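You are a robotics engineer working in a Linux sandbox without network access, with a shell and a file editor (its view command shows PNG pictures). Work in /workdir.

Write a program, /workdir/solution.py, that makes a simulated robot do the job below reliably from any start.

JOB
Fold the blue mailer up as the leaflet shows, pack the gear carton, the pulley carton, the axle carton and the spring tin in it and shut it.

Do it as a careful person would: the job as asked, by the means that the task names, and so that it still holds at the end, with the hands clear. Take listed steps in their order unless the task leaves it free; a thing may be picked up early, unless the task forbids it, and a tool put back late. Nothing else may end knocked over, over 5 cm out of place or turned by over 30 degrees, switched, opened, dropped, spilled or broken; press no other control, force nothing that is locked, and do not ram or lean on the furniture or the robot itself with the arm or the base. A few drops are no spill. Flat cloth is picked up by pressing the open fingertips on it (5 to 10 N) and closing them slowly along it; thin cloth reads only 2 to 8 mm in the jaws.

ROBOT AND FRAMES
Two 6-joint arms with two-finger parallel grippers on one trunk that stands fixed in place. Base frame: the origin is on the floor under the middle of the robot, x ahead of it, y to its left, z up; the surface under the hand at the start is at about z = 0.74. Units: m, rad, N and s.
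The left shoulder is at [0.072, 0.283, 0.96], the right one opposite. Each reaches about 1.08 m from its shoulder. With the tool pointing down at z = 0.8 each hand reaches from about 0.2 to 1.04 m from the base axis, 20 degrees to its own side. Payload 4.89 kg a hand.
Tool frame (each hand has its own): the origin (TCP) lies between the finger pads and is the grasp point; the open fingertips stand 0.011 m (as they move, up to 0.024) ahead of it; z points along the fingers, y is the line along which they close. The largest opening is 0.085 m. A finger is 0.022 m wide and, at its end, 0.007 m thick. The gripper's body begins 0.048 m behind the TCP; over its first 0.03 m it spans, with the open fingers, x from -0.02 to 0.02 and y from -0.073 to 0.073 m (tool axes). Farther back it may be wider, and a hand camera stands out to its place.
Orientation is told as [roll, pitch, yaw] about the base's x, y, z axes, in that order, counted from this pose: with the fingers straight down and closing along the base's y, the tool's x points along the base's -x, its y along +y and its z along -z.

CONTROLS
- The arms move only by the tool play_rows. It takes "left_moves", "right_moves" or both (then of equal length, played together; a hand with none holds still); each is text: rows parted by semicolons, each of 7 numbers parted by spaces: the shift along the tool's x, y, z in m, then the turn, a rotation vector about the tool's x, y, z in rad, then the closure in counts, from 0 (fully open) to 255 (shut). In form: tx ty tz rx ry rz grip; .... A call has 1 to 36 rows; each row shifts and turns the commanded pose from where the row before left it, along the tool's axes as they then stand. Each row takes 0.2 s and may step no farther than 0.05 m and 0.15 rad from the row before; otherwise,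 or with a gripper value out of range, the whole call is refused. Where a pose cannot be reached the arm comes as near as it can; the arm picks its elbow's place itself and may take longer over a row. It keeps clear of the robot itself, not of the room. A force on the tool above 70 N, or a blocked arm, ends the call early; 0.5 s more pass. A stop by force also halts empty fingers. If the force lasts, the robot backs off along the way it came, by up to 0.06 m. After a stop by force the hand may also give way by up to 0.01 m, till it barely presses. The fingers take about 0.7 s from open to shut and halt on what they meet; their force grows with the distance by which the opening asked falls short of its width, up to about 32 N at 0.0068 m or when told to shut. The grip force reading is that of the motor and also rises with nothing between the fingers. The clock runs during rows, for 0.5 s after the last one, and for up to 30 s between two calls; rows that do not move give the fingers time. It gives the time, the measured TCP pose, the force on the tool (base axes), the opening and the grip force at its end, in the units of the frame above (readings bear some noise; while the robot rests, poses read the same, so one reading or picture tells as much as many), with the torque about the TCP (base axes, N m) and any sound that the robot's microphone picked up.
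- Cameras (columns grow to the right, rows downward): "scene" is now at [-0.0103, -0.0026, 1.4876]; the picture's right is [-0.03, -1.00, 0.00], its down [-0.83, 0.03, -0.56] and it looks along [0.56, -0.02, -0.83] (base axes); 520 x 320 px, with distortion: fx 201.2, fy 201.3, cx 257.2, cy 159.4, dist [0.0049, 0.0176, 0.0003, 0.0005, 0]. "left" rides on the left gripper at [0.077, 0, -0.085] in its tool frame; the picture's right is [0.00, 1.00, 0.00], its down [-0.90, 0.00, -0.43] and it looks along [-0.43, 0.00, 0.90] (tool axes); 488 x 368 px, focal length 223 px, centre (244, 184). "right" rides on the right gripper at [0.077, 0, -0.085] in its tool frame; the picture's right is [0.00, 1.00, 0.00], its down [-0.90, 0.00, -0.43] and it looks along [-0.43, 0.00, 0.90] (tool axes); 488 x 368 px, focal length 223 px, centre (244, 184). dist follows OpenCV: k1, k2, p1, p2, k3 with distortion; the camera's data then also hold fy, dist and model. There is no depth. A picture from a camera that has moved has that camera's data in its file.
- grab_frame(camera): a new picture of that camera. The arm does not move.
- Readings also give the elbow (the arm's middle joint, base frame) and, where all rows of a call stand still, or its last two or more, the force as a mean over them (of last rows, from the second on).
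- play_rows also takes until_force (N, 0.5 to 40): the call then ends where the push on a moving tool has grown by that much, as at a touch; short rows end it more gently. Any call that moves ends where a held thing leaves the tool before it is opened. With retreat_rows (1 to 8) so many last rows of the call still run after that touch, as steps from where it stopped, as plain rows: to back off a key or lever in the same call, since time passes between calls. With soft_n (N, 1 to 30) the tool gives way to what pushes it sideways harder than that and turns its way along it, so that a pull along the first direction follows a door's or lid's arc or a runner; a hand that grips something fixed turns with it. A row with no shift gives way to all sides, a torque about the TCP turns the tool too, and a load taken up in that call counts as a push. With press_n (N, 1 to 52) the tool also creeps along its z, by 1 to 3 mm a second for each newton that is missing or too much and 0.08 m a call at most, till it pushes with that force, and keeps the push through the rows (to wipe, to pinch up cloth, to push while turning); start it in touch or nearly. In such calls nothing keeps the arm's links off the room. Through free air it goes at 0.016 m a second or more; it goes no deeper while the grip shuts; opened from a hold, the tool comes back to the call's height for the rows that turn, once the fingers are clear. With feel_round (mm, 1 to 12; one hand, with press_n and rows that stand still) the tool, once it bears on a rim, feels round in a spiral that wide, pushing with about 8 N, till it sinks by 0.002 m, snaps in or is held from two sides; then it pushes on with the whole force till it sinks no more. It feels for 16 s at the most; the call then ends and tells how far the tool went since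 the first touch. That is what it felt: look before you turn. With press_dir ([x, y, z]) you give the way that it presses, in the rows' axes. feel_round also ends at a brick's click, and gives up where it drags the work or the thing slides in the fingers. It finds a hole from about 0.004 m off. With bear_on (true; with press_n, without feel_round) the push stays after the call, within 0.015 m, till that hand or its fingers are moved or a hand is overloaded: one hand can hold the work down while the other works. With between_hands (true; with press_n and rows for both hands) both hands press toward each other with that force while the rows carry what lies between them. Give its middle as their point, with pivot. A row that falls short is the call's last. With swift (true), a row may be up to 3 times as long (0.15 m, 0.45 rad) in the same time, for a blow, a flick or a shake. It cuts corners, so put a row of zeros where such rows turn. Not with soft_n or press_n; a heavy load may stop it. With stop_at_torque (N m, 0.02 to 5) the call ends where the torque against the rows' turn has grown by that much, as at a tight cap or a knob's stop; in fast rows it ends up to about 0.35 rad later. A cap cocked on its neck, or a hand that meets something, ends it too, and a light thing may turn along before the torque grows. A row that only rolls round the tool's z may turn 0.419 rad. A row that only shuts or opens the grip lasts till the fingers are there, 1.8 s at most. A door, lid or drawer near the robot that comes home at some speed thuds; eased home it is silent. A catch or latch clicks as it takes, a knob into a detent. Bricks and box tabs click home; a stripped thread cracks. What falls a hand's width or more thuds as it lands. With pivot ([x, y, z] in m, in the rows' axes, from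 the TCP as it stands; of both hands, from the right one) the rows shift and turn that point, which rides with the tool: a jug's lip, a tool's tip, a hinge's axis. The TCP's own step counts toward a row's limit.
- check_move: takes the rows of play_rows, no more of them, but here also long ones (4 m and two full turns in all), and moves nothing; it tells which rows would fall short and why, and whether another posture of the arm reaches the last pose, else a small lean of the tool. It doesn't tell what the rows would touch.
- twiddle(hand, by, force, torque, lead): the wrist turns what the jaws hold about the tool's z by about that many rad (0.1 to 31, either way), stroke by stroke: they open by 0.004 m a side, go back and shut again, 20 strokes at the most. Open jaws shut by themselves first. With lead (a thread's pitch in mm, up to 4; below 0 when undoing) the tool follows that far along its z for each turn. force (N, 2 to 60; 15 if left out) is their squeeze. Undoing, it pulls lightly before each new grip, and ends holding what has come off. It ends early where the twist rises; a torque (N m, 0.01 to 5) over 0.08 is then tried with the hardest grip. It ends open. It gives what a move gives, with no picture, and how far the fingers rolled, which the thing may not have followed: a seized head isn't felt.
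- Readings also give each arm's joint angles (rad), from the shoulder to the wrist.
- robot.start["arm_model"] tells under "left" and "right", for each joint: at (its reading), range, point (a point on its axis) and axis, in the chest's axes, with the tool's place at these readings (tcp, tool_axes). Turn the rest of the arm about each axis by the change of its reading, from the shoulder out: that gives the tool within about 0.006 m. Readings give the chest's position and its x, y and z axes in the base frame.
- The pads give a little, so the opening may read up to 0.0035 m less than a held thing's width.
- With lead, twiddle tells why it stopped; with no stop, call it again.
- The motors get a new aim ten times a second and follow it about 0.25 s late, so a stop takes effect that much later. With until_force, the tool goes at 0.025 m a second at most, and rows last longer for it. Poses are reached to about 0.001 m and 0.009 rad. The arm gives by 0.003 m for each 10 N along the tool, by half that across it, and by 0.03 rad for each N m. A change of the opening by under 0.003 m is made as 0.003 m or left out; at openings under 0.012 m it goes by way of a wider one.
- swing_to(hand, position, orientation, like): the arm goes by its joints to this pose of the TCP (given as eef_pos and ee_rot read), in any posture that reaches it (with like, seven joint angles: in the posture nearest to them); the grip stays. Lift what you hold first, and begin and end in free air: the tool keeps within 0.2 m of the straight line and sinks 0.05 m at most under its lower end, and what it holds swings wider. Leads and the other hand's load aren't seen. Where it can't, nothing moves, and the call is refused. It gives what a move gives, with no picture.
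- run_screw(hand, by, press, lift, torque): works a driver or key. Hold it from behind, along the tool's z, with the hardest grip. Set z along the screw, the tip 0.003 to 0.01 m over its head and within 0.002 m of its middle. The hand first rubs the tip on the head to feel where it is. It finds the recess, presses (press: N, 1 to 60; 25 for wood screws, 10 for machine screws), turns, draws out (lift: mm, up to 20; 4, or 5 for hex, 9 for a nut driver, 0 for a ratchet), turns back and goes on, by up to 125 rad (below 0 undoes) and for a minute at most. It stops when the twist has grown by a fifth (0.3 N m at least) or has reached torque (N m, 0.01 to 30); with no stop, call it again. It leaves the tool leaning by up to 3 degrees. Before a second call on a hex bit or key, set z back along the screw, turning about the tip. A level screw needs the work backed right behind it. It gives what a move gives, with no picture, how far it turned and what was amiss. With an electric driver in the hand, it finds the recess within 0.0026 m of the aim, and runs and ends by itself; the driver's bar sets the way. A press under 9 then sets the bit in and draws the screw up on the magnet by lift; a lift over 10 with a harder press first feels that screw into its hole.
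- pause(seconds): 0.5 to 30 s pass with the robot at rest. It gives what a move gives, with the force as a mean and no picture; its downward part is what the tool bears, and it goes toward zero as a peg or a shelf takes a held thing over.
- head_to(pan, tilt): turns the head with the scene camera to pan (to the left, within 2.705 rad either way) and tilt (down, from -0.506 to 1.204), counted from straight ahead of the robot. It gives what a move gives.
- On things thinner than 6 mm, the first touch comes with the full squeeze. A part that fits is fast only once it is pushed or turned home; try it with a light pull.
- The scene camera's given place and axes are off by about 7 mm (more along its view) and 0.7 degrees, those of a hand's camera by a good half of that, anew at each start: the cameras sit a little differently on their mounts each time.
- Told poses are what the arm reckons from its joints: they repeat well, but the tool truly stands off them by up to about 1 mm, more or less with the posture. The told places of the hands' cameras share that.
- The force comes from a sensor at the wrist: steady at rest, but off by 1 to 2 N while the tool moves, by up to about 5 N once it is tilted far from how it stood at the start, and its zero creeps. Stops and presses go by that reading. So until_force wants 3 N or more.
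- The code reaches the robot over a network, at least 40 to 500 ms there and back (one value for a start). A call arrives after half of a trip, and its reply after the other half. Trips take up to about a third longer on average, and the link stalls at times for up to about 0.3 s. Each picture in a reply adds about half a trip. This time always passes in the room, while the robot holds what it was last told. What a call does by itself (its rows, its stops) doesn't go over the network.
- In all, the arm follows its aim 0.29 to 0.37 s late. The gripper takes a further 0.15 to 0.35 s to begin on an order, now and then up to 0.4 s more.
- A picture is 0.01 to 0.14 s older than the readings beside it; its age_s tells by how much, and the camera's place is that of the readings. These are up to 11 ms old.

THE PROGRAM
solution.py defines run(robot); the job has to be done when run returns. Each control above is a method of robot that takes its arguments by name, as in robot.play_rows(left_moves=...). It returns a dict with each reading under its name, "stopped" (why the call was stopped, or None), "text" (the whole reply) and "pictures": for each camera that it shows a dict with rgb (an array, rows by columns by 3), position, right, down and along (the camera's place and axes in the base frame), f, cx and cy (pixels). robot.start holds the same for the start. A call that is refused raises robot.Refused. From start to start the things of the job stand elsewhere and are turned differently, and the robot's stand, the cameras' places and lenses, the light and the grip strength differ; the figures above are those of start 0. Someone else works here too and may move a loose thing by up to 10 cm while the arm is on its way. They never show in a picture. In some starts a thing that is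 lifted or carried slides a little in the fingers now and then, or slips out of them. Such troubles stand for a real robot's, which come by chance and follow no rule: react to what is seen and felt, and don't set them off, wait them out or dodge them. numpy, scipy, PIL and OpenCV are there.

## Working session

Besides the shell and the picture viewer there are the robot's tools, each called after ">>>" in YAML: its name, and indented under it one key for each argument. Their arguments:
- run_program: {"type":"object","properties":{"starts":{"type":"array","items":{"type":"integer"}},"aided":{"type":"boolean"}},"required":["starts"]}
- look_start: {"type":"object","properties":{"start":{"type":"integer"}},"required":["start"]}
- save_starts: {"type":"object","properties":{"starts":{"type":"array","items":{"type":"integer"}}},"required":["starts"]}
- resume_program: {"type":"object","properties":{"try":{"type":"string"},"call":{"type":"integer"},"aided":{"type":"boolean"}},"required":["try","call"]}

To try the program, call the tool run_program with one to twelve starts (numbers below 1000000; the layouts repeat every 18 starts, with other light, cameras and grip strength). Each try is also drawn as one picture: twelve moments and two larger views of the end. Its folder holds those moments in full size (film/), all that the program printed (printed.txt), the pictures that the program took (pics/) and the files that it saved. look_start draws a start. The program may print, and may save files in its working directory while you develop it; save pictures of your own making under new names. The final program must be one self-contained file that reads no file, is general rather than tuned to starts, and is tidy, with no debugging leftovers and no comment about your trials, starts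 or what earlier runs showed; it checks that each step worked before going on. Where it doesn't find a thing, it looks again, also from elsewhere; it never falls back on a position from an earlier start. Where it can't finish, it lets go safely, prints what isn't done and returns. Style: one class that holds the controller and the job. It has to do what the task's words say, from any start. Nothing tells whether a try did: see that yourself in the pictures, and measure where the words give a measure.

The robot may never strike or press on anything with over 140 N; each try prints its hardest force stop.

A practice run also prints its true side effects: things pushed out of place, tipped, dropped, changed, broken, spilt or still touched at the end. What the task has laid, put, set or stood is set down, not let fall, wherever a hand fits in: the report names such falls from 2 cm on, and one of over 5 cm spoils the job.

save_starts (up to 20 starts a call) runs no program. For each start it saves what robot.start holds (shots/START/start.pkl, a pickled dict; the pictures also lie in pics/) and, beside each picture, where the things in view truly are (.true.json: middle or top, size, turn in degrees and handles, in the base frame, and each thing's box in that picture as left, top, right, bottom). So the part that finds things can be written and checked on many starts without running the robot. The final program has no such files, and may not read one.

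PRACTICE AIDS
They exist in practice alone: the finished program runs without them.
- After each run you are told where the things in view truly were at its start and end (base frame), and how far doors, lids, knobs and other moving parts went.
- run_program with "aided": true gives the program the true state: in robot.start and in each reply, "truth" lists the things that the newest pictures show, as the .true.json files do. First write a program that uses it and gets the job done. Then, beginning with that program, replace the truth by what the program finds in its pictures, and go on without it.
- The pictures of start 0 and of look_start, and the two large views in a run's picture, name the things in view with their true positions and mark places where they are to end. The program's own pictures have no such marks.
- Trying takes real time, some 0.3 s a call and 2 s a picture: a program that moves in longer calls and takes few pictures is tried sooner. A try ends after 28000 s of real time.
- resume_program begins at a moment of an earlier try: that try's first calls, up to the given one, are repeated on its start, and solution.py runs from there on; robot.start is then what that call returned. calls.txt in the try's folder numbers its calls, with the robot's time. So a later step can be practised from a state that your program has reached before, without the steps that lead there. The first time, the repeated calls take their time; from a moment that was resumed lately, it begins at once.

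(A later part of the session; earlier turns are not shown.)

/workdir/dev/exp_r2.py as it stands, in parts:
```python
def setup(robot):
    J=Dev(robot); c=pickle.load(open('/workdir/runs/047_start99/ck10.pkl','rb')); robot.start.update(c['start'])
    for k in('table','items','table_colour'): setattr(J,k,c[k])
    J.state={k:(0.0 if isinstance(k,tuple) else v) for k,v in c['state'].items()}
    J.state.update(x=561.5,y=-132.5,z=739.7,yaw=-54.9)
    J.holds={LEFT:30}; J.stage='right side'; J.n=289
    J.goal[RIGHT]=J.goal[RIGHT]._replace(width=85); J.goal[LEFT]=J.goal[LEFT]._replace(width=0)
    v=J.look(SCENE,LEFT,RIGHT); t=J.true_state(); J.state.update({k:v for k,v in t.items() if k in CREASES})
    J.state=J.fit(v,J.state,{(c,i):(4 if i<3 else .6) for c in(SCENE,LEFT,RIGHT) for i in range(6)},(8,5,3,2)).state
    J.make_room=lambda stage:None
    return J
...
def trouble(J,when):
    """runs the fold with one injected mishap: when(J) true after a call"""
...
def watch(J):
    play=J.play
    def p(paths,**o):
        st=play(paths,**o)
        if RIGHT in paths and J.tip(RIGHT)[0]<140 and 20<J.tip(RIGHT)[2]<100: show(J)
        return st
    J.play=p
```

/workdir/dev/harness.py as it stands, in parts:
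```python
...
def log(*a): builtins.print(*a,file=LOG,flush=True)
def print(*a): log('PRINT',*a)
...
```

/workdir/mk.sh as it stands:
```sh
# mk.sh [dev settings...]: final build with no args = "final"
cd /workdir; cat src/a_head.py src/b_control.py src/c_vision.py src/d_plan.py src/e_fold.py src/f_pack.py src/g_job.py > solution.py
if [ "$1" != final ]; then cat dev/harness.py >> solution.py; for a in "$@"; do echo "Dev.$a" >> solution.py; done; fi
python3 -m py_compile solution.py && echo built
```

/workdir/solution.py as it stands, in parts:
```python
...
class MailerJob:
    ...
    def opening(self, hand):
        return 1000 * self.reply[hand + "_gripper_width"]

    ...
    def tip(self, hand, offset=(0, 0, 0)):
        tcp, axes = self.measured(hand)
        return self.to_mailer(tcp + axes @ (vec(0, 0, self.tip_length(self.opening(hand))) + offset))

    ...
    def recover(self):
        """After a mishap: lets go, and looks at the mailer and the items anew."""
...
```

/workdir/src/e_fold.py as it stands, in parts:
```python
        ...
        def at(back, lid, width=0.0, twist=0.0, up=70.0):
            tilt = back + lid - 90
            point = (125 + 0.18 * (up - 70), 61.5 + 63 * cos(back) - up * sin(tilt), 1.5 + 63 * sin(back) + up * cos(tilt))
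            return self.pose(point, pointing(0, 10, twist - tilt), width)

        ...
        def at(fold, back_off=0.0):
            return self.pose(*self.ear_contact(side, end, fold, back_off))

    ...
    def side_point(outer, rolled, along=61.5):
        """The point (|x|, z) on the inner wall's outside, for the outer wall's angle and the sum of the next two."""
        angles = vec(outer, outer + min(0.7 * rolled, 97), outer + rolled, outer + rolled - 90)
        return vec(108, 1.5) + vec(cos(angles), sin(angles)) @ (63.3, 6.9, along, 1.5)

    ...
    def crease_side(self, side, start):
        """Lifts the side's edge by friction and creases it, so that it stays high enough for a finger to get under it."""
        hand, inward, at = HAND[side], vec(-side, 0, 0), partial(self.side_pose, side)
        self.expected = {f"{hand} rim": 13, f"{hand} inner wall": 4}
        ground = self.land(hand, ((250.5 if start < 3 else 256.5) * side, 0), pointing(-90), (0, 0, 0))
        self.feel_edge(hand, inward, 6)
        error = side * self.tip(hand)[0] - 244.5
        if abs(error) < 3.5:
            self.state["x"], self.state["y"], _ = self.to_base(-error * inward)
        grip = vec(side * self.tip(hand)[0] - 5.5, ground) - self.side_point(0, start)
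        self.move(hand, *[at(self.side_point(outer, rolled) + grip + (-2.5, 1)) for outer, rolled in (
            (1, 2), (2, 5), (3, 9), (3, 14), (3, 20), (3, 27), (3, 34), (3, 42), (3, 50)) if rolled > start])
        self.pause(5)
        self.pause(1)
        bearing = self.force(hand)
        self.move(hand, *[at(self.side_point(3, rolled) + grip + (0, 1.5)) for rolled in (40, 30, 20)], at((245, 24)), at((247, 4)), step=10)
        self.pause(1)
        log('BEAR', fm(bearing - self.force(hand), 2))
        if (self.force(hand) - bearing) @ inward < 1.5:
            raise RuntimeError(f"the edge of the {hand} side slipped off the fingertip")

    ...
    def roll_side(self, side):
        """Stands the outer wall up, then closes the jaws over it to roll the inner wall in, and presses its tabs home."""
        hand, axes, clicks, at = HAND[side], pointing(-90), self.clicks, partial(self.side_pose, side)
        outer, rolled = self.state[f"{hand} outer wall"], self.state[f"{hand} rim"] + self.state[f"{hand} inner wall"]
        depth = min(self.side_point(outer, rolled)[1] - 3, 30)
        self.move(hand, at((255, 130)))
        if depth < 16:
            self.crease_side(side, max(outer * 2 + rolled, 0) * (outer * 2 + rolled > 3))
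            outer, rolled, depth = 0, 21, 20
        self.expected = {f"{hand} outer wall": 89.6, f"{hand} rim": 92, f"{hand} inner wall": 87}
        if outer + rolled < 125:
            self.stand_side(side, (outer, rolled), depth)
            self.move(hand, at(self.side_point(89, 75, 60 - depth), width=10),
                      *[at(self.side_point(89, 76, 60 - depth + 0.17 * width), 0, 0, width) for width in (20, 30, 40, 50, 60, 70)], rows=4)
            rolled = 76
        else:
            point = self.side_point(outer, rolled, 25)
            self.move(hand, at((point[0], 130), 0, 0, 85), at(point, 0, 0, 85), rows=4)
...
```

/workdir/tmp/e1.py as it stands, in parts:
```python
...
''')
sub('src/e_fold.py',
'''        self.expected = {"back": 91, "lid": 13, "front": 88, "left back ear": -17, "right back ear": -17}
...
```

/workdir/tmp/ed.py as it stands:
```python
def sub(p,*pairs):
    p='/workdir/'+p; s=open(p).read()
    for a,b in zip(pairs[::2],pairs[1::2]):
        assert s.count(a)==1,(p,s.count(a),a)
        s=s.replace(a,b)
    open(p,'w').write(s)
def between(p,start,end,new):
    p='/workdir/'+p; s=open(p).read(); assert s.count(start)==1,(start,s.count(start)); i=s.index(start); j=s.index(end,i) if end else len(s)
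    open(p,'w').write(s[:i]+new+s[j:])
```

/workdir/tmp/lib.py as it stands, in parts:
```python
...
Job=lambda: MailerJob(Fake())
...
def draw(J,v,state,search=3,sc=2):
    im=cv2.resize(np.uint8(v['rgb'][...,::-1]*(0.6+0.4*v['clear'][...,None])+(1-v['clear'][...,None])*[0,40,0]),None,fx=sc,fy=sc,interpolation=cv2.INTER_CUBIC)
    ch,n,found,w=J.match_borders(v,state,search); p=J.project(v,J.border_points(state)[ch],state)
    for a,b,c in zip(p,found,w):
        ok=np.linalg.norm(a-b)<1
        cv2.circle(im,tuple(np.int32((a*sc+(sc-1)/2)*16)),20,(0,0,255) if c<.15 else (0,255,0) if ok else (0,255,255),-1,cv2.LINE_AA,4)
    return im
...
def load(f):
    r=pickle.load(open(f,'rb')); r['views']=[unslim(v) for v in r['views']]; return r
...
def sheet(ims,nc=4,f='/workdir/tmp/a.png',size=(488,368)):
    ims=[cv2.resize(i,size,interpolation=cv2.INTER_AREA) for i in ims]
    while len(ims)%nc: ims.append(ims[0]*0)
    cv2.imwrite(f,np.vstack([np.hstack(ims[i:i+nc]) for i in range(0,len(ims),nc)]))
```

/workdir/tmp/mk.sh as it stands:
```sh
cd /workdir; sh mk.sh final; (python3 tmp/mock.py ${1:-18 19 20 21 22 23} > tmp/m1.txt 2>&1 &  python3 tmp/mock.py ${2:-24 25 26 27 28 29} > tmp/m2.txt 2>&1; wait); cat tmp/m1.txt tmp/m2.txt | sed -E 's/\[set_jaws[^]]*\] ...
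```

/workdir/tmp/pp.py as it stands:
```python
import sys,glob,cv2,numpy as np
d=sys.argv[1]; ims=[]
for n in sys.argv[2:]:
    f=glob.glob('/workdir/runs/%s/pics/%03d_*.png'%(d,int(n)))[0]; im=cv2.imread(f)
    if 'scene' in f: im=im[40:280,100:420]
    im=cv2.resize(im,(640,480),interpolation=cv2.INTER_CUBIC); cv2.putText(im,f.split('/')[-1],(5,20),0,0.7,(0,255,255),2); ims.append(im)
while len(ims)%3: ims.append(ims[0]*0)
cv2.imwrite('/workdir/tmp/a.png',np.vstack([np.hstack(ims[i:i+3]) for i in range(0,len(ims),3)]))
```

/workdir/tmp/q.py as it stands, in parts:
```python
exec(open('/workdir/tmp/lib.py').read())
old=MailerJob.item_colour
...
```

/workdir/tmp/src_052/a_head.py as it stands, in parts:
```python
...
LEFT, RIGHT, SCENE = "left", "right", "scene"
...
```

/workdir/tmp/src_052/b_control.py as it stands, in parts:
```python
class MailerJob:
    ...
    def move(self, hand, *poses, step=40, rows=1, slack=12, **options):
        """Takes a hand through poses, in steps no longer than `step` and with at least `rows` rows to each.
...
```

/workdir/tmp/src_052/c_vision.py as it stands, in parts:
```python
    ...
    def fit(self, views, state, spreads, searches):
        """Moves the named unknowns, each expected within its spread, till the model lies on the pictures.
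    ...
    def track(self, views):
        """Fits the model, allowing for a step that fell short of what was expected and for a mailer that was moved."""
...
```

```bash
cd /workdir; cat > tmp/lg.sh <<'EOF'
grep -vE "^#[0-9]+ p (L|R) (-?1[5-9][0-9]|-?[2-9][0-9][0-9])\.[0-9] -?[0-9.]+ (1[2-9][0-9]|[23][0-9][0-9])|perch|park|rise|retreat|set_jaws|let_go|pinch_wall|bear_down" runs/$1_*/log.txt | sed -E 's/ (lfe|lbe|low|lr|liw|front|back|lid)=[-0-9?()+]+//g; s/ o -?[0-9]+ -?[0-9]+ -?[0-9]+//; s/stopped in row ([0-9]+).*held thing.*/HELD/' | cut -c1-160
EOF
sh tmp/lg.sh 056
```

```text
#293 BODY R 259.9 0.5 129.4 e -0.4 0.5 -0.6 F 1 1 -0 w0 
#294 land R 250.1 0.4 24.8 e -0.3 0.3 -0.2 F 0 0 -0 w0 
#295 touch_down R 250.4 0.9 -0.3 e -0.1 0.9 5.7 F 0 1 1 w0 
#296 feel_edge R 245.7 0.3 -0.2 e 0.2 0.2 0.6 F 2 2 1 w0 
#297 feel_edge R 245.5 0.3 -0.1 e 1.8 0.2 0.7 F 5 2 1 w0 
#298 feel_edge R 245.2 0.3 -0.2 e 2.1 0.3 0.6 F 7 -0 0 w0 
#299 BODY R 231.6 0.3 45.0 e 1.2 0.3 0.6 F 5 2 1 w0 
#300 BODY R 255.3 0.5 45.3 e -0.1 0.4 0.3 F -1 0 -1 w0 
#303 BODY R 252.4 0.7 4.0 e -0.0 0.6 0.0 F -0 1 -0 w0 
BEAR free -0.21 -0.47 -0.40
  T low rfe=88 rbe=87 row=0 rr=2 riw=-1 x=562 y=-132
TRK #317 0.9s sh0.45 @ 562 -133 -55 err 0.4 -0.8 -0.2 rfe=88 rbe=87 rr=2(+4) riw=-1  
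ITEM #322 gear carton -283 -86 215 err -2.5 4.2 -1.0 tilt0 z749
ITEM #322 pulley carton -343 12 193 err -0.5 6.2 -1.0 BAD tilt0 z749
ITEM #322 axle carton -295 85 183 err -4.5 -8.8 -2.0 BAD tilt0 z748
ITEM #322 spring tin -307 180 39 err -5.5 -6.8 0.0 BAD tilt0 z749
TRK #325 0.1s sh0.56 @ 561 -130 -56 err -1.1 1.8 -0.6 rfe=88? rbe=88? rr=6?  
TRK #330 0.1s sh0.46 @ 562 -133 -55 err 0.1 -1.2 -0.2 rfe=88 rbe=87 rr=2(+4) riw=-1(-2)  
#331 p L -74.7 -61.4 130.5 e 0.3 -0.2 0.5 F -0 1 -0 w35 
#332 p L -44.8 -61.1 38.4 e 0.2 0.1 0.4 F -0 0 -0 w35 
#333 p L -44.2 -61.3 37.8 e 0.8 -0.1 -0.2 F -0 0 -0 w3 
#334 p L -43.9 -61.1 36.9 e 0.9 0.1 -1.1 F -8 -1 30 w3 
TRK #337 0.1s sh0.61 @ 563 -133 -55 err 0.4 -1.1 -0.2 rfe=88 rbe=87 rr=6? riw=-3?  
#339 p R 250.3 0.4 23.3 e -0.3 0.4 -1.7 F 0 1 0 w0 
#340 p R 249.9 0.4 -0.1 e -0.7 0.4 5.9 F 1 1 1 w0 
#341 p R 245.7 0.2 0.2 e 0.0 0.2 0.8 F 2 1 2 w0 
#342 p R 245.5 0.2 0.2 e 1.6 0.2 0.8 F 6 2 1 w0 
#343 p R 245.3 0.2 0.1 e 2.2 0.2 0.7 F 7 -1 1 w0 
#344 p R 217.4 0.4 58.7 e 0.2 0.4 0.5 F 4 2 1 w0 
#347 p R 251.9 0.5 3.7 e -0.6 0.5 -0.3 F 0 0 -0 w0 
BEAR 2.21 0.90 0.70
#349 p R 251.7 0.5 3.8 e -0.7 0.5 -0.1 F 0 0 -0 w0 
#350 p R 69.5 -0.0 82.5 e 0.4 -0.0 0.3 F 2 1 1 w0 
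#351 p R 87.1 0.2 84.0 e -1.8 0.2 -0.1 F -1 1 1 w70 
#352 p R 87.8 0.0 68.8 e -1.1 0.0 -0.7 F 0 1 1 w78 
#353 p R 87.8 0.7 54.5 e -1.6 0.7 -0.7 F -0 -0 1 w78 
  T abort rfe=90 rbe=90 row=90 rr=90 riw=12 x=564 y=-133
MISHAP injected
TRK #366 1.4s sh0.39 @ 569 -141 -55 err 5.9 -7.5 0.2 rfe=88 rbe=87 row=51(+7) rr=48(-21) riw=4(+20) BAD row,rr,riw,x,y 
ITEM #371 gear carton -293 -85 215 err -2.5 4.2 -1.0 tilt0 z749
ITEM #371 pulley carton -352 14 193 err 0.5 6.2 -1.0 BAD tilt0 z749
ITEM #371 axle carton -306 86 183 err -5.5 -7.8 -2.0 BAD tilt0 z748
ITEM #371 spring tin -315 182 39 err -4.5 -6.8 0.0 BAD tilt0 z749
TRK #374 0.1s sh0.52 @ 563 -132 -56 err 0.0 0.6 -1.0 rfe=89? rbe=88? row=55? rr=26? riw=4(+18) BAD riw 
TRK #379 0.6s sh0.41 @ 568 -140 -55 err 5.5 -6.8 0.1 rfe=88 rbe=87 row=51(+6) rr=48(-21) riw=4(+20) BAD row,rr,riw,x,y 
#380 p L -74.8 -61.5 130.5 e 0.2 0.1 0.5 F -0 0 0 w35 
#381 p L -44.5 -61.7 38.7 e 0.6 -0.0 0.7 F -0 0 0 w35 
#382 p L -44.3 -61.6 38.5 e 0.6 0.1 0.5 F -0 0 -0 w3 
#383 p L -43.6 -61.3 37.3 e 1.3 0.2 -0.7 F -6 -1 29 w3 
TRK #386 0.1s sh0.53 @ 564 -133 -55 err 0.5 -0.6 0.0 rfe=88 rbe=88? row=51? rr=48(-20) riw=4(+21) BAD rr,riw 
MISHAP the mailer has moved
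  T END rfe=88 rr=48 riw=4 x=564 y=-132
```

```bash
cd /workdir; cat > tmp/t9.py <<'EOF'
exec(open('/workdir/tmp/lib.py').read())
ims=[]
for a in sys.argv[1:]:
    d,n,c=a.split(':'); R=load(glob.glob(f'runs/{d}*/trk{int(n):04d}.pkl')[0]); J=Job(); J.state=R['after']
    for st in (R['after'],{**R['after'],**R['true']}):
        for k in c: ims.append(draw(J,R['views']['slr'.index(k)],st))
    print({k:round(v,1) for k,v in R['after'].items() if isinstance(k,tuple)}); print({k:round(v,1) for k,v in R['before'].items() if not isinstance(k,tuple)},R['args'])
sheet(ims,2,size=(800,604))
EOF
python3 tmp/t9.py 056:366:lr
```

```text
{('left', 0): np.float64(0.0), ('left', 1): np.float64(2.1), ('left', 2): np.float64(1.0), ('left', 3): np.float64(-0.1), ('left', 4): np.float64(0.0), ('left', 5): np.float64(-0.0), ('right', 0): np.float64(0.8), ('right', 1): np.float64(0.0), ('right', 2): np.float64(0.8), ('right', 3): np.float64(0.0), ('right', 4): np.float64(0.3), ('right', 5): np.float64(-0.4), ('scene', 0): np.float64(0.6), ('scene', 1): np.float64(-0.9), ('scene', 2): np.float64(-0.2), ('scene', 3): np.float64(0.3), ('scene', 4): np.float64(0.3), ('scene', 5): np.float64(-0.0)}
{'x': np.float64(563.9), 'y': np.float64(-133.7), 'yaw': np.float64(-55.2), 'z': 739.7, 'front': np.float64(90.4), 'back': np.float64(88.5), 'lid': np.float64(-5.9), 'tuck': np.float64(-0.6), 'left front ear': np.float64(91.4), 'left back ear': np.float64(90.8), 'left outer wall': np.float64(89.3), 'left rim': np.float64(92.9), 'left inner wall': np.float64(86.5), 'left wing': np.float64(0.5), 'right front ear': np.float64(88.7), 'right back ear': np.float64(88.3), 'right outer wall': np.float64(-1.0), 'right rim': np.float64(5.6), 'right inner wall': np.float64(-3.0), 'right wing': np.float64(-0.3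)} ({'right outer wall': 89.6, 'right rim': 92, 'right inner wall': 87},)
```

View /workdir/tmp/a.png

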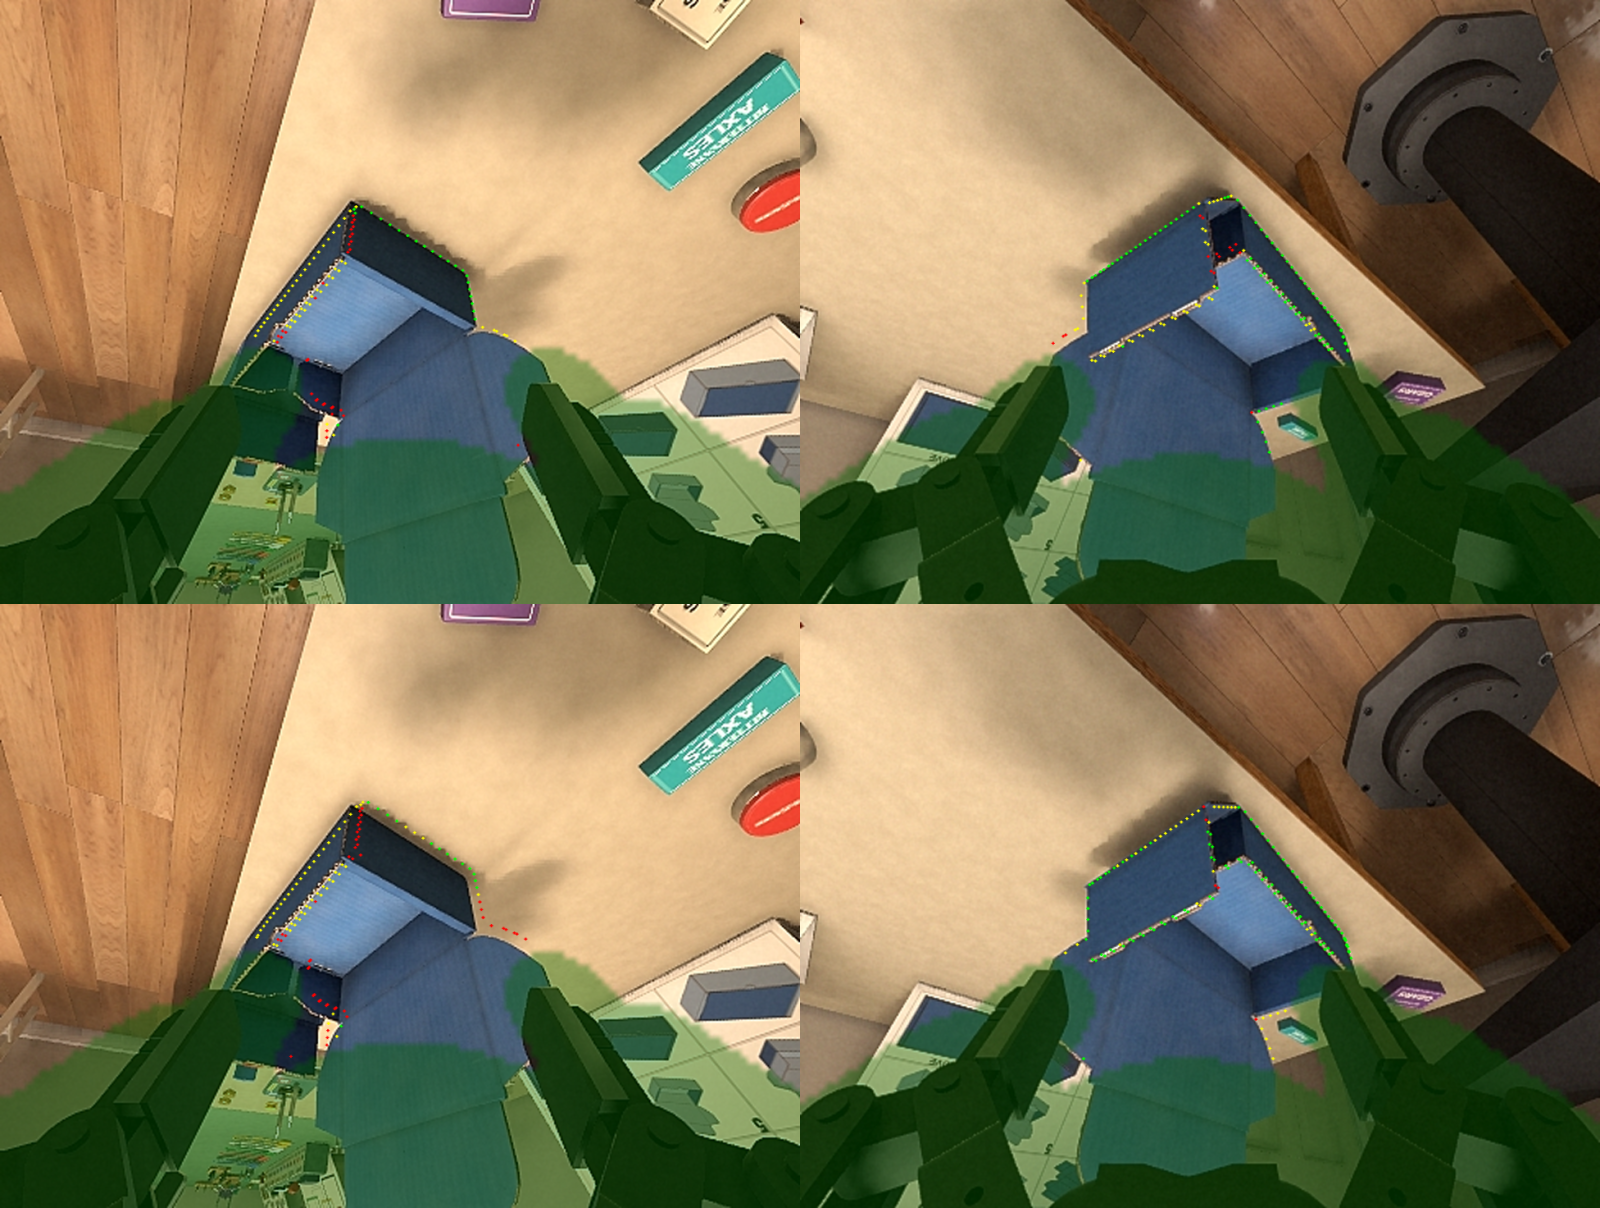

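```bash
cd /workdir; cat > tmp/cal153.py <<'EOF'
exec(open('/workdir/tmp/lib.py').read())
J=Job(); Rs=[load(f'runs/056_start153/trk{n:04d}.pkl') for n in (325,330)]
st={**Rs[1]['after'],**Rs[1]['true']}; st.update({k:0.0 for k in st if isinstance(k,tuple)}); J.state=st
views=Rs[0]['views']+Rs[1]['views'][1:]
f=J.fit(views,st,{(c,i):(4 if i<3 else .6) for c in(SCENE,LEFT,RIGHT) for i in range(6)},(14,12,8,5,3,2,2)); print(f.share,{k:round(v,1) for k,v in f.state.items() if isinstance(k,tuple)})
pickle.dump({k:v for k,v in f.state.items() if isinstance(k,tuple)},open('tmp/cal153.pkl','wb'))
R=load('runs/056_start153/trk0366.pkl'); J.state={**R['before'],**{k:v for k,v in f.state.items() if isinstance(k,tuple)}}; J.expected=R['args'][0]; J.track(R['views']); print({k:round(J.state[k]-v,1) for k,v in R['true'].items()})
EOF
python3 tmp/cal153.py; grep -n "" runs/056_start153/calls.txt | sed -n '345,392p' | cut -d: -f2- | tr '\n' ';'
python3 - <<'EOF'
exec(open('/workdir/tmp/ed.py').read())
sub('dev/exp_r2.py',"    J.state=J.fit(v,J.state,{(c,i):(4 if i<3 else .6) for c in(SCENE,LEFT,RIGHT) for i in range(6)},(8,5,3,2)).state\n","    J.state.update(pickle.load(open('/workdir/tmp/cal153.pkl','rb'))); J.state.update({k:t[k] for k in('x','y','yaw') if k in t}); J.state.update({'right outer wall':0.,'right rim':0.,'right inner wall':0.}); J.expected={'right outer wall':89.6,'right rim':92,'right inner wall':87}; J.track(v)\n")
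EOF
```

```text
0.561444466042407 {('left', 0): np.float64(5.6), ('left', 1): np.float64(-0.5), ('left', 2): np.float64(1.3), ('left', 3): np.float64(0.1), ('left', 4): np.float64(0.7), ('left', 5): np.float64(0.1), ('right', 0): np.float64(0.2), ('right', 1): np.float64(0.5), ('right', 2): np.float64(1.9), ('right', 3): np.float64(-0.0), ('right', 4): np.float64(0.4), ('right', 5): np.float64(-0.5), ('scene', 0): np.float64(1.8), ('scene', 1): np.float64(-0.7), ('scene', 2): np.float64(2.8), ('scene', 3): np.float64(0.3), ('scene', 4): np.float64(0.3), ('scene', 5): np.float64(-0.1)}
{'lid': np.float64(-0.5), 'tuck': np.float64(-0.6), 'left back ear': np.float64(1.3), 'left outer wall': np.float64(-0.4), 'left rim': np.float64(0.1), 'left inner wall': np.float64(0.0), 'left wing': np.float64(0.3), 'right front ear': np.float64(0.2), 'right back ear': np.float64(1.1), 'right outer wall': np.float64(-0.1), 'right rim': np.float64(-17.6), 'right inner wall': np.float64(22.7), 'right wing': np.float64(0.1), 'x': np.float64(0.6), 'y': np.float64(0.0), 'yaw': np.float64(-0.0)}
345 694.9 s pause;346 696.5 s pause;347 699.5 s play_rows;348 701.2 s pause;349 702.2 s play_rows;350 708.3 s play_rows;351 716.2 s play_rows;352 718.2 s play_rows;353 720.1 s play_rows;354 720.3 s grab_frame;355 720.6 s grab_frame;356 722.6 s play_rows;357 723.7 s play_rows;358 724.9 s play_rows;359 726.8 s play_rows;360 728.4 s play_rows;361 730.3 s play_rows;362 731.2 s play_rows;363 734.4 s play_rows;364 734.6 s grab_frame;365 734.9 s grab_frame;366 735.1 s grab_frame;367 740.4 s play_rows;368 743.1 s play_rows;369 743.3 s grab_frame;370 743.5 s grab_frame;371 743.8 s grab_frame;372 745.5 s grab_frame;373 745.8 s grab_frame;374 746.0 s grab_frame;375 749.4 s play_rows;376 751.9 s play_rows;377 752.0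 s grab_frame;378 752.3 s grab_frame;379 752.5 s grab_frame;380 755.3 s play_rows;381 756.8 s play_rows;382 759.3 s play_rows;383 760.9 s play_rows;384 761.0 s grab_frame;385 761.3 s grab_frame;386 761.6 s grab_frame;387 762.0 s grab_frame;388 762.3 s grab_frame;
```

```bash
cd /workdir; cat > dev/b2.py <<'EOF'
def BODY(J):
    watch(J); trouble(J,lambda J:J.opening(RIGHT)>20 and J.tip(RIGHT)[2]<16 and J.tip(RIGHT)[0]<120)
    J.recover(); trouble(J,lambda J:False)
EOF
sh mk.sh; cat dev/exp_r2.py dev/b2.py >> solution.py; python3 -m py_compile solution.py
```

```text
built
```

>>> resume_program:
  try: "056_start153"
  call: 383
  aided: true

```text
start 153: the program ran to its end; ended at 896 s after 109 calls; force stops 0; side effects: mailer front is still touched; picture: runs/057_start153/film.png
truly, at the start (base frame, m): blue mailer middle [0.582, -0.135, 0.741], turned -65.0 degrees; gear carton middle [0.333, 0.046, 0.749], turned -19.0 degrees; blue mailer inside top [0.585, -0.133, 0.743], turned -65.0 degrees; pulley carton middle [0.377, 0.149, 0.749], turned -41.0 degrees; axle carton middle [0.468, 0.167, 0.748], turned -50.0 degrees; spring tin middle [0.54, 0.229, 0.749], turned 123.0 degrees; blue mailer right outer wall middle [0.641, -0.261, 0.741], turned to 0.0 degrees (shut 90.0, open 0.0); blue mailer right wall top middle [0.656, -0.293, 0.741], turned to 0.0 degrees (shut 90.0, open 0.0); blue mailer right front ear middle [0.555, -0.293, 0.741], turned to -0.0 degrees (shut 90.0, open 0.0); blue mailer right inner wall middle [0.671, -0.324, 0.741], turned to 0.0 degrees (shut 90.0, open 0.0); blue mailer right back ear middle [0.721, -0.215, 0.741], turned to 0.0 degrees (shut 90.0, open 0.0); door lever middle [0.609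, 0.695, 1.021], turned to -0.0 degrees (shut 0.0, open 40.0); blue mailer front wall middle [0.498, -0.174, 0.741], turned to 0.0 degrees (shut 90.0, open 0.0); blue mailer back wall middle [0.666, -0.095, 0.741], turned to -0.0 degrees (shut 90.0, open 0.0); blue mailer right lid wing middle [0.801, -0.164, 0.741], turned to 0.0 degrees (shut 90.0, open 0.0); red magnet middle [0.82, -0.402, 0.759], turned -45.0 degrees
truly, at the end (base frame, m): blue mailer middle [0.566, -0.131, 0.742], turned -54.0 degrees; gear carton middle [0.333, 0.046, 0.749], turned -19.0 degrees; blue mailer inside top [0.569, -0.129, 0.743], turned -54.0 degrees; pulley carton middle [0.377, 0.149, 0.749], turned -41.0 degrees; axle carton middle [0.468, 0.167, 0.748], turned -50.0 degrees; spring tin middle [0.54, 0.229, 0.749], turned 123.0 degrees; blue mailer front wall middle [0.516, -0.167, 0.773], turned to 90.3 degrees (shut 90.0, open 0.0); blue mailer left inner wall middle [0.506, -0.049, 0.773], turned to 86.7 degrees (shut 90.0, open 0.0); blue mailer left wall top middle [0.504, -0.046, 0.804], turned to 92.7 degrees (shut 90.0, open 0.0); blue mailer left outer wall middle [0.502, -0.043, 0.773], turned to 89.6 degrees (shut 90.0, open 0.0); blue mailer back wall middle [0.616, -0.095, 0.773], turned to 89.3 degrees (shut 90.0, open 0.0); blue mailer lid middle [0.622, -0.091, 0.864], turned to -5.7 degrees (shut 90.0, open 0.0); blue mailer left lid wing middle [0.551, 0.007, 0.865], turned to 0.2 degrees (shut 90.0, open 0.0); blue mailer right inner wall middle [0.625, -0.213, 0.774], turned to 88.4 degrees (shut 90.0, open 0.0); blue mailer right wall top middle [0.627, -0.216, 0.805], turned to 90.9 degrees (shut 90.0, open 0.0); blue mailer right outer wall middle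 [0.629, -0.219, 0.773], turned to 89.6 degrees (shut 90.0, open 0.0)
truly, parts that move: blue mailer right outer wall turns from 90 (shut) to 0 (open) degrees: 0 at the start, 0 to 90.4 on the way, 89.6 at the end; blue mailer right wall top turns from 90 (shut) to 0 (open) degrees: 0 at the start, 0 to 99.3 on the way, 90.9 at the end; blue mailer right front ear turns from 90 (shut) to 0 (open) degrees: -0 at the start, -0 to 90.1 on the way, 89.5 at the end; blue mailer right inner wall turns from 90 (shut) to 0 (open) degrees: 0 at the start, -1.1 to 109.8 on the way, 88.4 at the end; blue mailer right back ear turns from 90 (shut) to 0 (open) degrees: 0 at the start, 0 to 90.2 on the way, 89.5 at the end; door lever turns from 0 (shut) to 40 (open) degrees: -0 at the start, -0 to -0 on the way, -0 at the end; blue mailer front wall turns from 90 (shut) to 0 (open) degrees: 0 at the start, 0 to 90.5 on the way, 90.3 at the end; blue mailer back wall turns from 90 (shut) to 0 (open) degrees: -0 at the start, -0 to 89.3 on the way, 89.3 at the end
```

```bash
cd /workdir; sh tmp/lg.sh 057 | grep -v ITEM
```

```text
TRK #292 0.8s sh0.53 @ 562 -130 -54 err -1.8 1.5 0.8 rfe=88 rbe=90? row=49? rr=48(-18) riw=4(+26) BAD rr,riw 
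#294 p R 252.9 1.1 85.1 e 0.4 0.9 -0.5 F -0 1 -0 w0 
#295 p R 79.6 0.5 79.2 e 0.8 0.3 -0.1 F 1 0 0 w0 
  T  rfe=90 rbe=90 row=90 rr=65 riw=6 x=564 y=-133
#298 p R 98.7 0.6 81.1 e 0.1 0.5 -0.2 F -0 0 1 w70 
  T  rfe=89 rbe=89 row=81 rr=78 riw=8 x=564 y=-133
#301 p R 93.9 0.7 69.3 e -0.1 0.6 0.1 F 0 1 1 w67 
  T  rfe=89 rbe=89 row=82 rr=86 riw=10 x=564 y=-133
#304 p R 93.7 0.7 57.9 e -0.6 0.7 0.6 F 0 1 2 w67 
  T  rfe=89 rbe=89 row=83 rr=91 riw=15 x=564 y=-133
#307 p R 89.5 0.9 44.2 e -0.6 0.8 1.0 F 1 1 2 w62 
  T  rfe=89 rbe=89 row=84 rr=82 riw=36 x=564 y=-133
#310 p R 87.8 1.2 31.4 e -0.7 1.2 0.6 F 0 -1 1 w54 
  T  rfe=90 rbe=90 row=89 rr=97 riw=30 x=565 y=-133
#313 p R 94.4 1.8 26.2 e 5.4 1.6 6.6 F -2 -0 0 w43 HELD
  T  rfe=90 rbe=90 row=90 rr=99 riw=40 x=564 y=-132
#316 p R 91.5 0.9 22.3 e 2.9 0.8 2.6 F 5 2 6 w44 
  T  rfe=90 rbe=90 row=90 rr=99 riw=41 x=564 y=-133
#319 p R 95.3 1.0 16.5 e 3.8 1.0 3.7 F 2 1 1 w37 HELD
#320 p R 94.6 0.9 16.2 e 3.4 0.9 3.3 F 9 1 7 w38 
#321 p R 96.3 0.9 13.5 e 2.0 0.7 5.8 F 4 2 0 w33 HELD
  T abort rfe=90 rbe=90 row=90 rr=99 riw=55 x=564 y=-132
MISHAP injected
#324 p R 95.6 0.8 14.9 e -0.6 -0.0 0.1 F -0 -0 -1 w45 
#325 p R 95.2 0.2 84.8 e -0.1 -0.2 0.0 F 0 1 -0 w45 
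  T  rfe=88 rbe=87 row=52 rr=59 riw=28 x=564 y=-132
#328 p R 94.7 0.3 200.0 e -0.6 -0.1 -0.0 F -1 1 -1 w45 
#329 p L -34.7 -61.0 19.7 e -1.5 0.1 -14.8 F -0 0 -0 w30 
#330 p L -34.8 -61.8 150.4 e 0.0 -1.0 0.4 F -1 1 -1 w30 
TRK #336 0.8s sh0.52 @ 565 -132 -54 err 0.9 0.3 0.6 rfe=88 rbe=87(+3) row=52 rr=59(-16) riw=28(+13) BAD rr,riw 
TRK #344 0.1s sh0.54 @ 563 -132 -55 err -1.2 0.5 -0.1 rfe=88? rbe=90? row=52? rr=43? riw=41?  
TRK #349 0.2s sh0.52 @ 565 -132 -54 err 0.9 0.1 0.7 rfe=88 rbe=87(+3) row=52 rr=59(-15) riw=28(+14) BAD rr,riw 
#350 p L -74.2 -61.2 129.8 e 0.8 -0.1 -0.3 F -0 0 -0 w36 
#351 p L -44.1 -61.6 38.0 e 0.8 -0.5 -0.1 F -0 0 0 w36 
#352 p L -43.5 -61.5 37.8 e 1.4 -0.4 -0.2 F -0 1 -0 w3 
#353 p L -43.4 -61.0 36.7 e 1.4 -0.0 -1.3 F -7 -1 28 w3 
TRK #356 0.1s sh0.60 @ 563 -130 -54 err -1.8 0.5 -0.1 rfe=88 rbe=90? row=50? rr=59(-15) riw=28(+14) BAD rr,riw 
#358 p R 171.6 0.7 75.0 e 0.4 0.7 0.0 F 1 1 1 w85 
#359 p R 96.1 0.6 60.7 e 1.8 0.6 3.4 F 3 0 9 w67 
  T  rfe=89 rbe=88 row=74 rr=76 riw=36 x=565 y=-131
#362 p R 97.3 1.1 60.2 e 6.4 1.0 17.7 F 1 0 3 w60 HELD
  T  rfe=89 rbe=88 row=76 rr=74 riw=39 x=565 y=-131
#365 p R 89.1 0.0 42.3 e -0.8 -0.1 -0.7 F -0 1 1 w62 
  T  rfe=89 rbe=89 row=85 rr=82 riw=38 x=565 y=-131
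#368 p R 87.8 -0.0 30.8 e -0.5 -0.1 -0.0 F 0 1 1 w54 
  T  rfe=89 rbe=89 row=88 rr=88 riw=42 x=565 y=-131
#371 p R 90.8 0.5 22.2 e 2.2 0.5 2.6 F 7 -1 6 w44 
  T  rfe=90 rbe=90 row=90 rr=97 riw=44 x=565 y=-131
#374 p R 92.6 -0.0 13.2 e 1.4 -0.0 0.2 F 6 -0 4 w39 
#375 p R 95.6 0.5 9.9 e 1.7 0.5 2.2 F 7 1 7 w33 
#376 p R 99.4 0.5 9.9 e 0.8 0.4 2.6 F 6 1 7 w26 
#377 p R 101.9 0.5 10.0 e 0.9 0.5 2.8 F 5 -0 7 w21 
#378 p R 104.9 0.6 9.6 e 1.1 0.5 2.6 F 6 1 8 w14 
#379 p R 107.4 0.7 9.6 e 2.8 0.6 2.7 F 10 2 7 w9 
#380 p R 103.2 -0.1 6.0 e -1.1 -0.2 -1.0 F -0 1 -1 w30 
#381 p R 104.6 0.3 108.3 e 0.3 0.1 -1.7 F -0 1 -0 w30 
#382 p R 100.1 0.0 75.1 e -0.7 -0.1 -0.9 F -1 0 1 w0 
  T  rfe=90 rbe=90 row=90 rr=79 riw=100 x=565 y=-131
   ! heard: click, click
#385 p R 99.8 0.2 66.9 e -0.9 0.1 15.9 F 0 1 0 w0 
  T  rfe=90 rbe=90 row=90 rr=81 riw=98 x=565 y=-131
#388 p R 99.3 0.2 62.7 e -1.5 -0.0 6.3 F -5 -2 16 w0 
  T  rfe=90 rbe=90 row=90 rr=91 riw=90 x=566 y=-131
#391 p R 100.1 -0.2 112.8 e 0.8 -0.4 -7.2 F 0 1 -1 w0 
#392 p R 100.8 0.3 119.9 e 0.6 0.5 -0.1 F 1 1 -1 w0 
TRK #396 0.8s sh0.53 @ 564 -130 -54 err -1.7 1.0 0.3 rfe=90 rbe=90? row=90(-3) rr=91 riw=88  
  T END row=90 rr=91 riw=88 x=566 y=-131
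```

```bash
cd /workdir; python3 - <<'EOF'
exec(open('/workdir/tmp/ed.py').read())
sub('src/e_fold.py',"""        depth = min(self.side_point(outer, rolled)[1] - 3, 30)
        self.move(hand, at((255, 130)))
        if depth < 16:
            self.crease_side(side, max(outer * 2 + rolled, 0) * (outer * 2 + rolled > 3))
            outer, rolled, depth = 0, 21, 20
""","""        height = self.side_point(outer, rolled)[1]
        self.move(hand, at((255, 130)))
        if height < 20:
            self.crease_side(side, height / 1.15 if height > 5 else 0)
        if height < 24:
            outer, rolled = 0, 21
        depth = np.clip(height - 4, 20, 30)
""","250.5 if start < 3 else 256.5","256.5 if start else 250.5","@ inward < 1.5:","@ inward < 1:")
EOF
for d in runs/051_* runs/050_* runs/047_*; do echo -n "${d#runs/} "; grep -E "touch_down" $d/log.txt | tail -1 | cut -d' ' -f4-6,11-14 | tr '\n' ' '; grep CAL $d/log.txt | tail -1 | cut -d' ' -f5; done; cat runs/052_start150/printed.txt; tail -130 runs/052_start150/calls.txt | head -60 | tr '\n' ';'; ls runs/052_start150/pics | grep png | tail -50 | tr '\n' ' '
```

```text
051_start109 0.1 -45.9 61.6 F 1 -2 5 739.9
051_start110 -0.2 -45.8 60.7 F 1 -0 2 740.0
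051_start112 0.2 -46.2 61.3 F -1 -1 2 739.7
051_start114 0.3 -46.1 61.5 F 2 -1 3 739.9
051_start116 0.6 -45.1 61.3 F 0 -0 5 739.8
051_start119 0.7 -45.7 60.8 F -0 2 2 739.8
051_start121 -0.1 -45.7 61.2 F 0 1 6 739.8
051_start122 0.1 -45.4 61.8 F -2 -1 4 739.5
051_start123 -0.1 -45.5 61.7 F -2 0 5 739.5
051_start125 0.1 -46.3 61.6 F -2 -1 4 739.8
051_start127 051_start131 0.1 -45.6 61.4 F -0 0 4 739.8
050_start111 0.4 -46.7 61.6 F 1 -2 4 739.3
050_start113 0.5 -45.2 61.3 F 0 1 2 740.0
047_start105 0.4 -46.0 61.3 F 0 1 3 739.9
047_start107 -0.4 -46.4 62.3 F -2 -3 6 739.2
047_start73 -1.3 -49.5 83.3 F -4 -4 2 739.4
047_start75 0.7 -45.4 61.5 F 1 -1 6 739.9
047_start77 -0.8 -45.1 59.8 F -0 0 0 740.3
047_start91 -0.3 -45.7 61.5 F -1 0 4 739.5
047_start92 0.7 -45.9 61.7 F -2 -3 7 739.6
047_start93 -179.6 -1.2 8.1 F -0 -0 1 739.9
047_start94 -0.3 -45.6 61.6 F 1 -1 6 739.8
047_start95 -0.0 -46.0 61.4 F -2 -3 8 739.3
047_start98 0.0 -45.2 62.1 F -1 -1 6 739.8
047_start99 0.0 -46.3 61.8 F -2 -2 6 739.6
Mishap in shutting the lid: the lid did not go home.
Mishap in shutting the lid: the lid did not go home.
Mishap in shutting the lid: the lid did not go home.
Mishap in shutting the lid: the lid did not go home.
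Mishap in shutting the lid: the lid did not go home.
The mailer is folded, packed and shut.
601 1156.1 s grab_frame;602 1158.8 s play_rows;603 1160.9 s play_rows;604 1162.6 s play_rows;605 1162.8 s grab_frame;606 1163.2 s grab_frame;607 1163.5 s grab_frame;608 1166.2 s play_rows;609 1169.9 s play_rows;610 1174.6 s pause;611 1176.7 s play_rows;612 1177.7 s play_rows;613 1179.0 s play_rows;614 1181.0 s play_rows;615 1184.1 s play_rows;616 1185.3 s play_rows;617 1186.3 s play_rows;618 1188.0 s play_rows;619 1189.0 s play_rows;620 1191.0 s play_rows;621 1192.1 s play_rows;622 1192.3 s grab_frame;623 1192.7 s grab_frame;624 1193.0 s grab_frame;625 1198.0 s play_rows;626 1200.8 s play_rows;627 1201.0 s grab_frame;628 1201.4 s grab_frame;629 1201.8 s grab_frame;630 1202.1 s grab_frame;631 1202.5 s grab_frame;632 1202.9 s grab_frame;633 1206.6 s play_rows;634 1210.1 s play_rows;635 1210.3 s grab_frame;636 1210.7 s grab_frame;637 1211.0 s grab_frame;638 1214.5 s play_rows;639 1216.6 s play_rows;640 1218.3 s play_rows;641 1218.5 s grab_frame;642 1218.9 s grab_frame;643 1219.2 s grab_frame;644 1221.9 s play_rows;645 1225.5 s play_rows;646 1230.2 s pause;647 1231.5 s play_rows;648 1232.5 s play_rows;649 1233.8 s play_rows;650 1235.8 s play_rows;651 1238.0 s play_rows;652 1239.2 s play_rows;653 1240.3 s play_rows;654 1241.9 s play_rows;655 1242.9 s play_rows;656 1245.0 s play_rows;657 1246.0 s play_rows;658 1246.2 s grab_frame;659 1246.6 s grab_frame;660 1247.0 s grab_frame;643_left.png 644_right.png 659_scene.png 660_left.png 661_right.png 664_scene.png 665_left.png 666_right.png 667_scene.png 668_left.png 669_right.png 672_scene.png 673_left.png 674_right.png 678_scene.png 679_left.png 680_right.png 695_scene.png 696_left.png 697_right.png 700_scene.png 701_left.png 702_right.png 703_scene.png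 704_left.png 705_right.png 708_scene.png 709_left.png 710_right.png 714_scene.png 715_left.png 716_right.png 731_scene.png 732_left.png 733_right.png 736_scene.png 737_left.png 738_right.png 739_scene.png 740_left.png 741_right.png 744_scene.png 745_left.png 746_right.png 750_scene.png 751_left.png 752_right.png 761_scene.png 762_left.png 763_right.png 
```

```bash
cd /workdir; ls runs/052_start150/pics | grep png | tail -90 | head -42 | tr '\n' ' '; tail -200 runs/052_start150/calls.txt | head -50 | tr '\n' ';'; tail -22 runs/052_start150/calls.txt | tr '\n' ';';  python3 tmp/pp.py 052_start150 587 588 589 606 607 608 761 762 763
```

```text
551_scene.png 552_left.png 553_right.png 555_scene.png 556_left.png 557_right.png 560_scene.png 561_left.png 562_right.png 566_scene.png 567_left.png 568_right.png 587_scene.png 588_left.png 589_right.png 592_scene.png 593_left.png 594_right.png 595_scene.png 596_left.png 597_right.png 600_scene.png 601_left.png 602_right.png 606_scene.png 607_left.png 608_right.png 623_scene.png 624_left.png 625_right.png 628_scene.png 629_left.png 630_right.png 631_scene.png 632_left.png 633_right.png 636_scene.png 637_left.png 638_right.png 642_scene.png 643_left.png 644_right.png 531 1041.3 s grab_frame;532 1045.0 s play_rows;533 1053.0 s play_rows;534 1057.2 s play_rows;535 1058.9 s play_rows;536 1060.9 s play_rows;537 1064.2 s play_rows;538 1068.9 s pause;539 1070.2 s play_rows;540 1071.2 s play_rows;541 1072.4 s play_rows;542 1074.4 s play_rows;543 1076.9 s play_rows;544 1078.1 s play_rows;545 1079.1 s play_rows;546 1080.7 s play_rows;547 1081.8 s play_rows;548 1083.8 s play_rows;549 1084.8 s play_rows;550 1085.0 s grab_frame;551 1085.4 s grab_frame;552 1085.8 s grab_frame;553 1090.8 s play_rows;554 1093.7 s play_rows;555 1093.9 s grab_frame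;556 1094.3 s grab_frame;557 1094.7 s grab_frame;558 1095.1 s grab_frame;559 1095.6 s grab_frame;560 1095.9 s grab_frame;561 1099.6 s play_rows;562 1102.3 s play_rows;563 1102.6 s grab_frame;564 1103.0 s grab_frame;565 1103.3 s grab_frame;566 1106.0 s play_rows;567 1108.1 s play_rows;568 1109.8 s play_rows;569 1110.0 s grab_frame;570 1110.4 s grab_frame;571 1110.8 s grab_frame;572 1113.5 s play_rows;573 1117.0 s play_rows;574 1121.7 s pause;575 1122.9 s play_rows;576 1124.1 s play_rows;577 1125.1 s play_rows;578 1127.3 s play_rows;579 1129.3 s play_rows;580 1130.5 s play_rows;709 1318.7 s grab_frame;710 1321.4 s play_rows;711 1323.6 s play_rows;712 1325.2 s play_rows;713 1325.5 s grab_frame;714 1325.8 s grab_frame;715 1326.2 s grab_frame;716 1328.8 s play_rows;717 1332.7 s play_rows;718 1337.4 s pause;719 1339.7 s play_rows;720 1340.8 s play_rows;721 1342.1 s play_rows;722 1344.1 s play_rows;723 1346.1 s play_rows;724 1346.4 s grab_frame;725 1346.7 s grab_frame;726 1347.2 s grab_frame;727 1350.4 s play_rows;728 1351.5 s play_rows;729 1353.1 s play_rows;730 1354.2 s play_rows;
```

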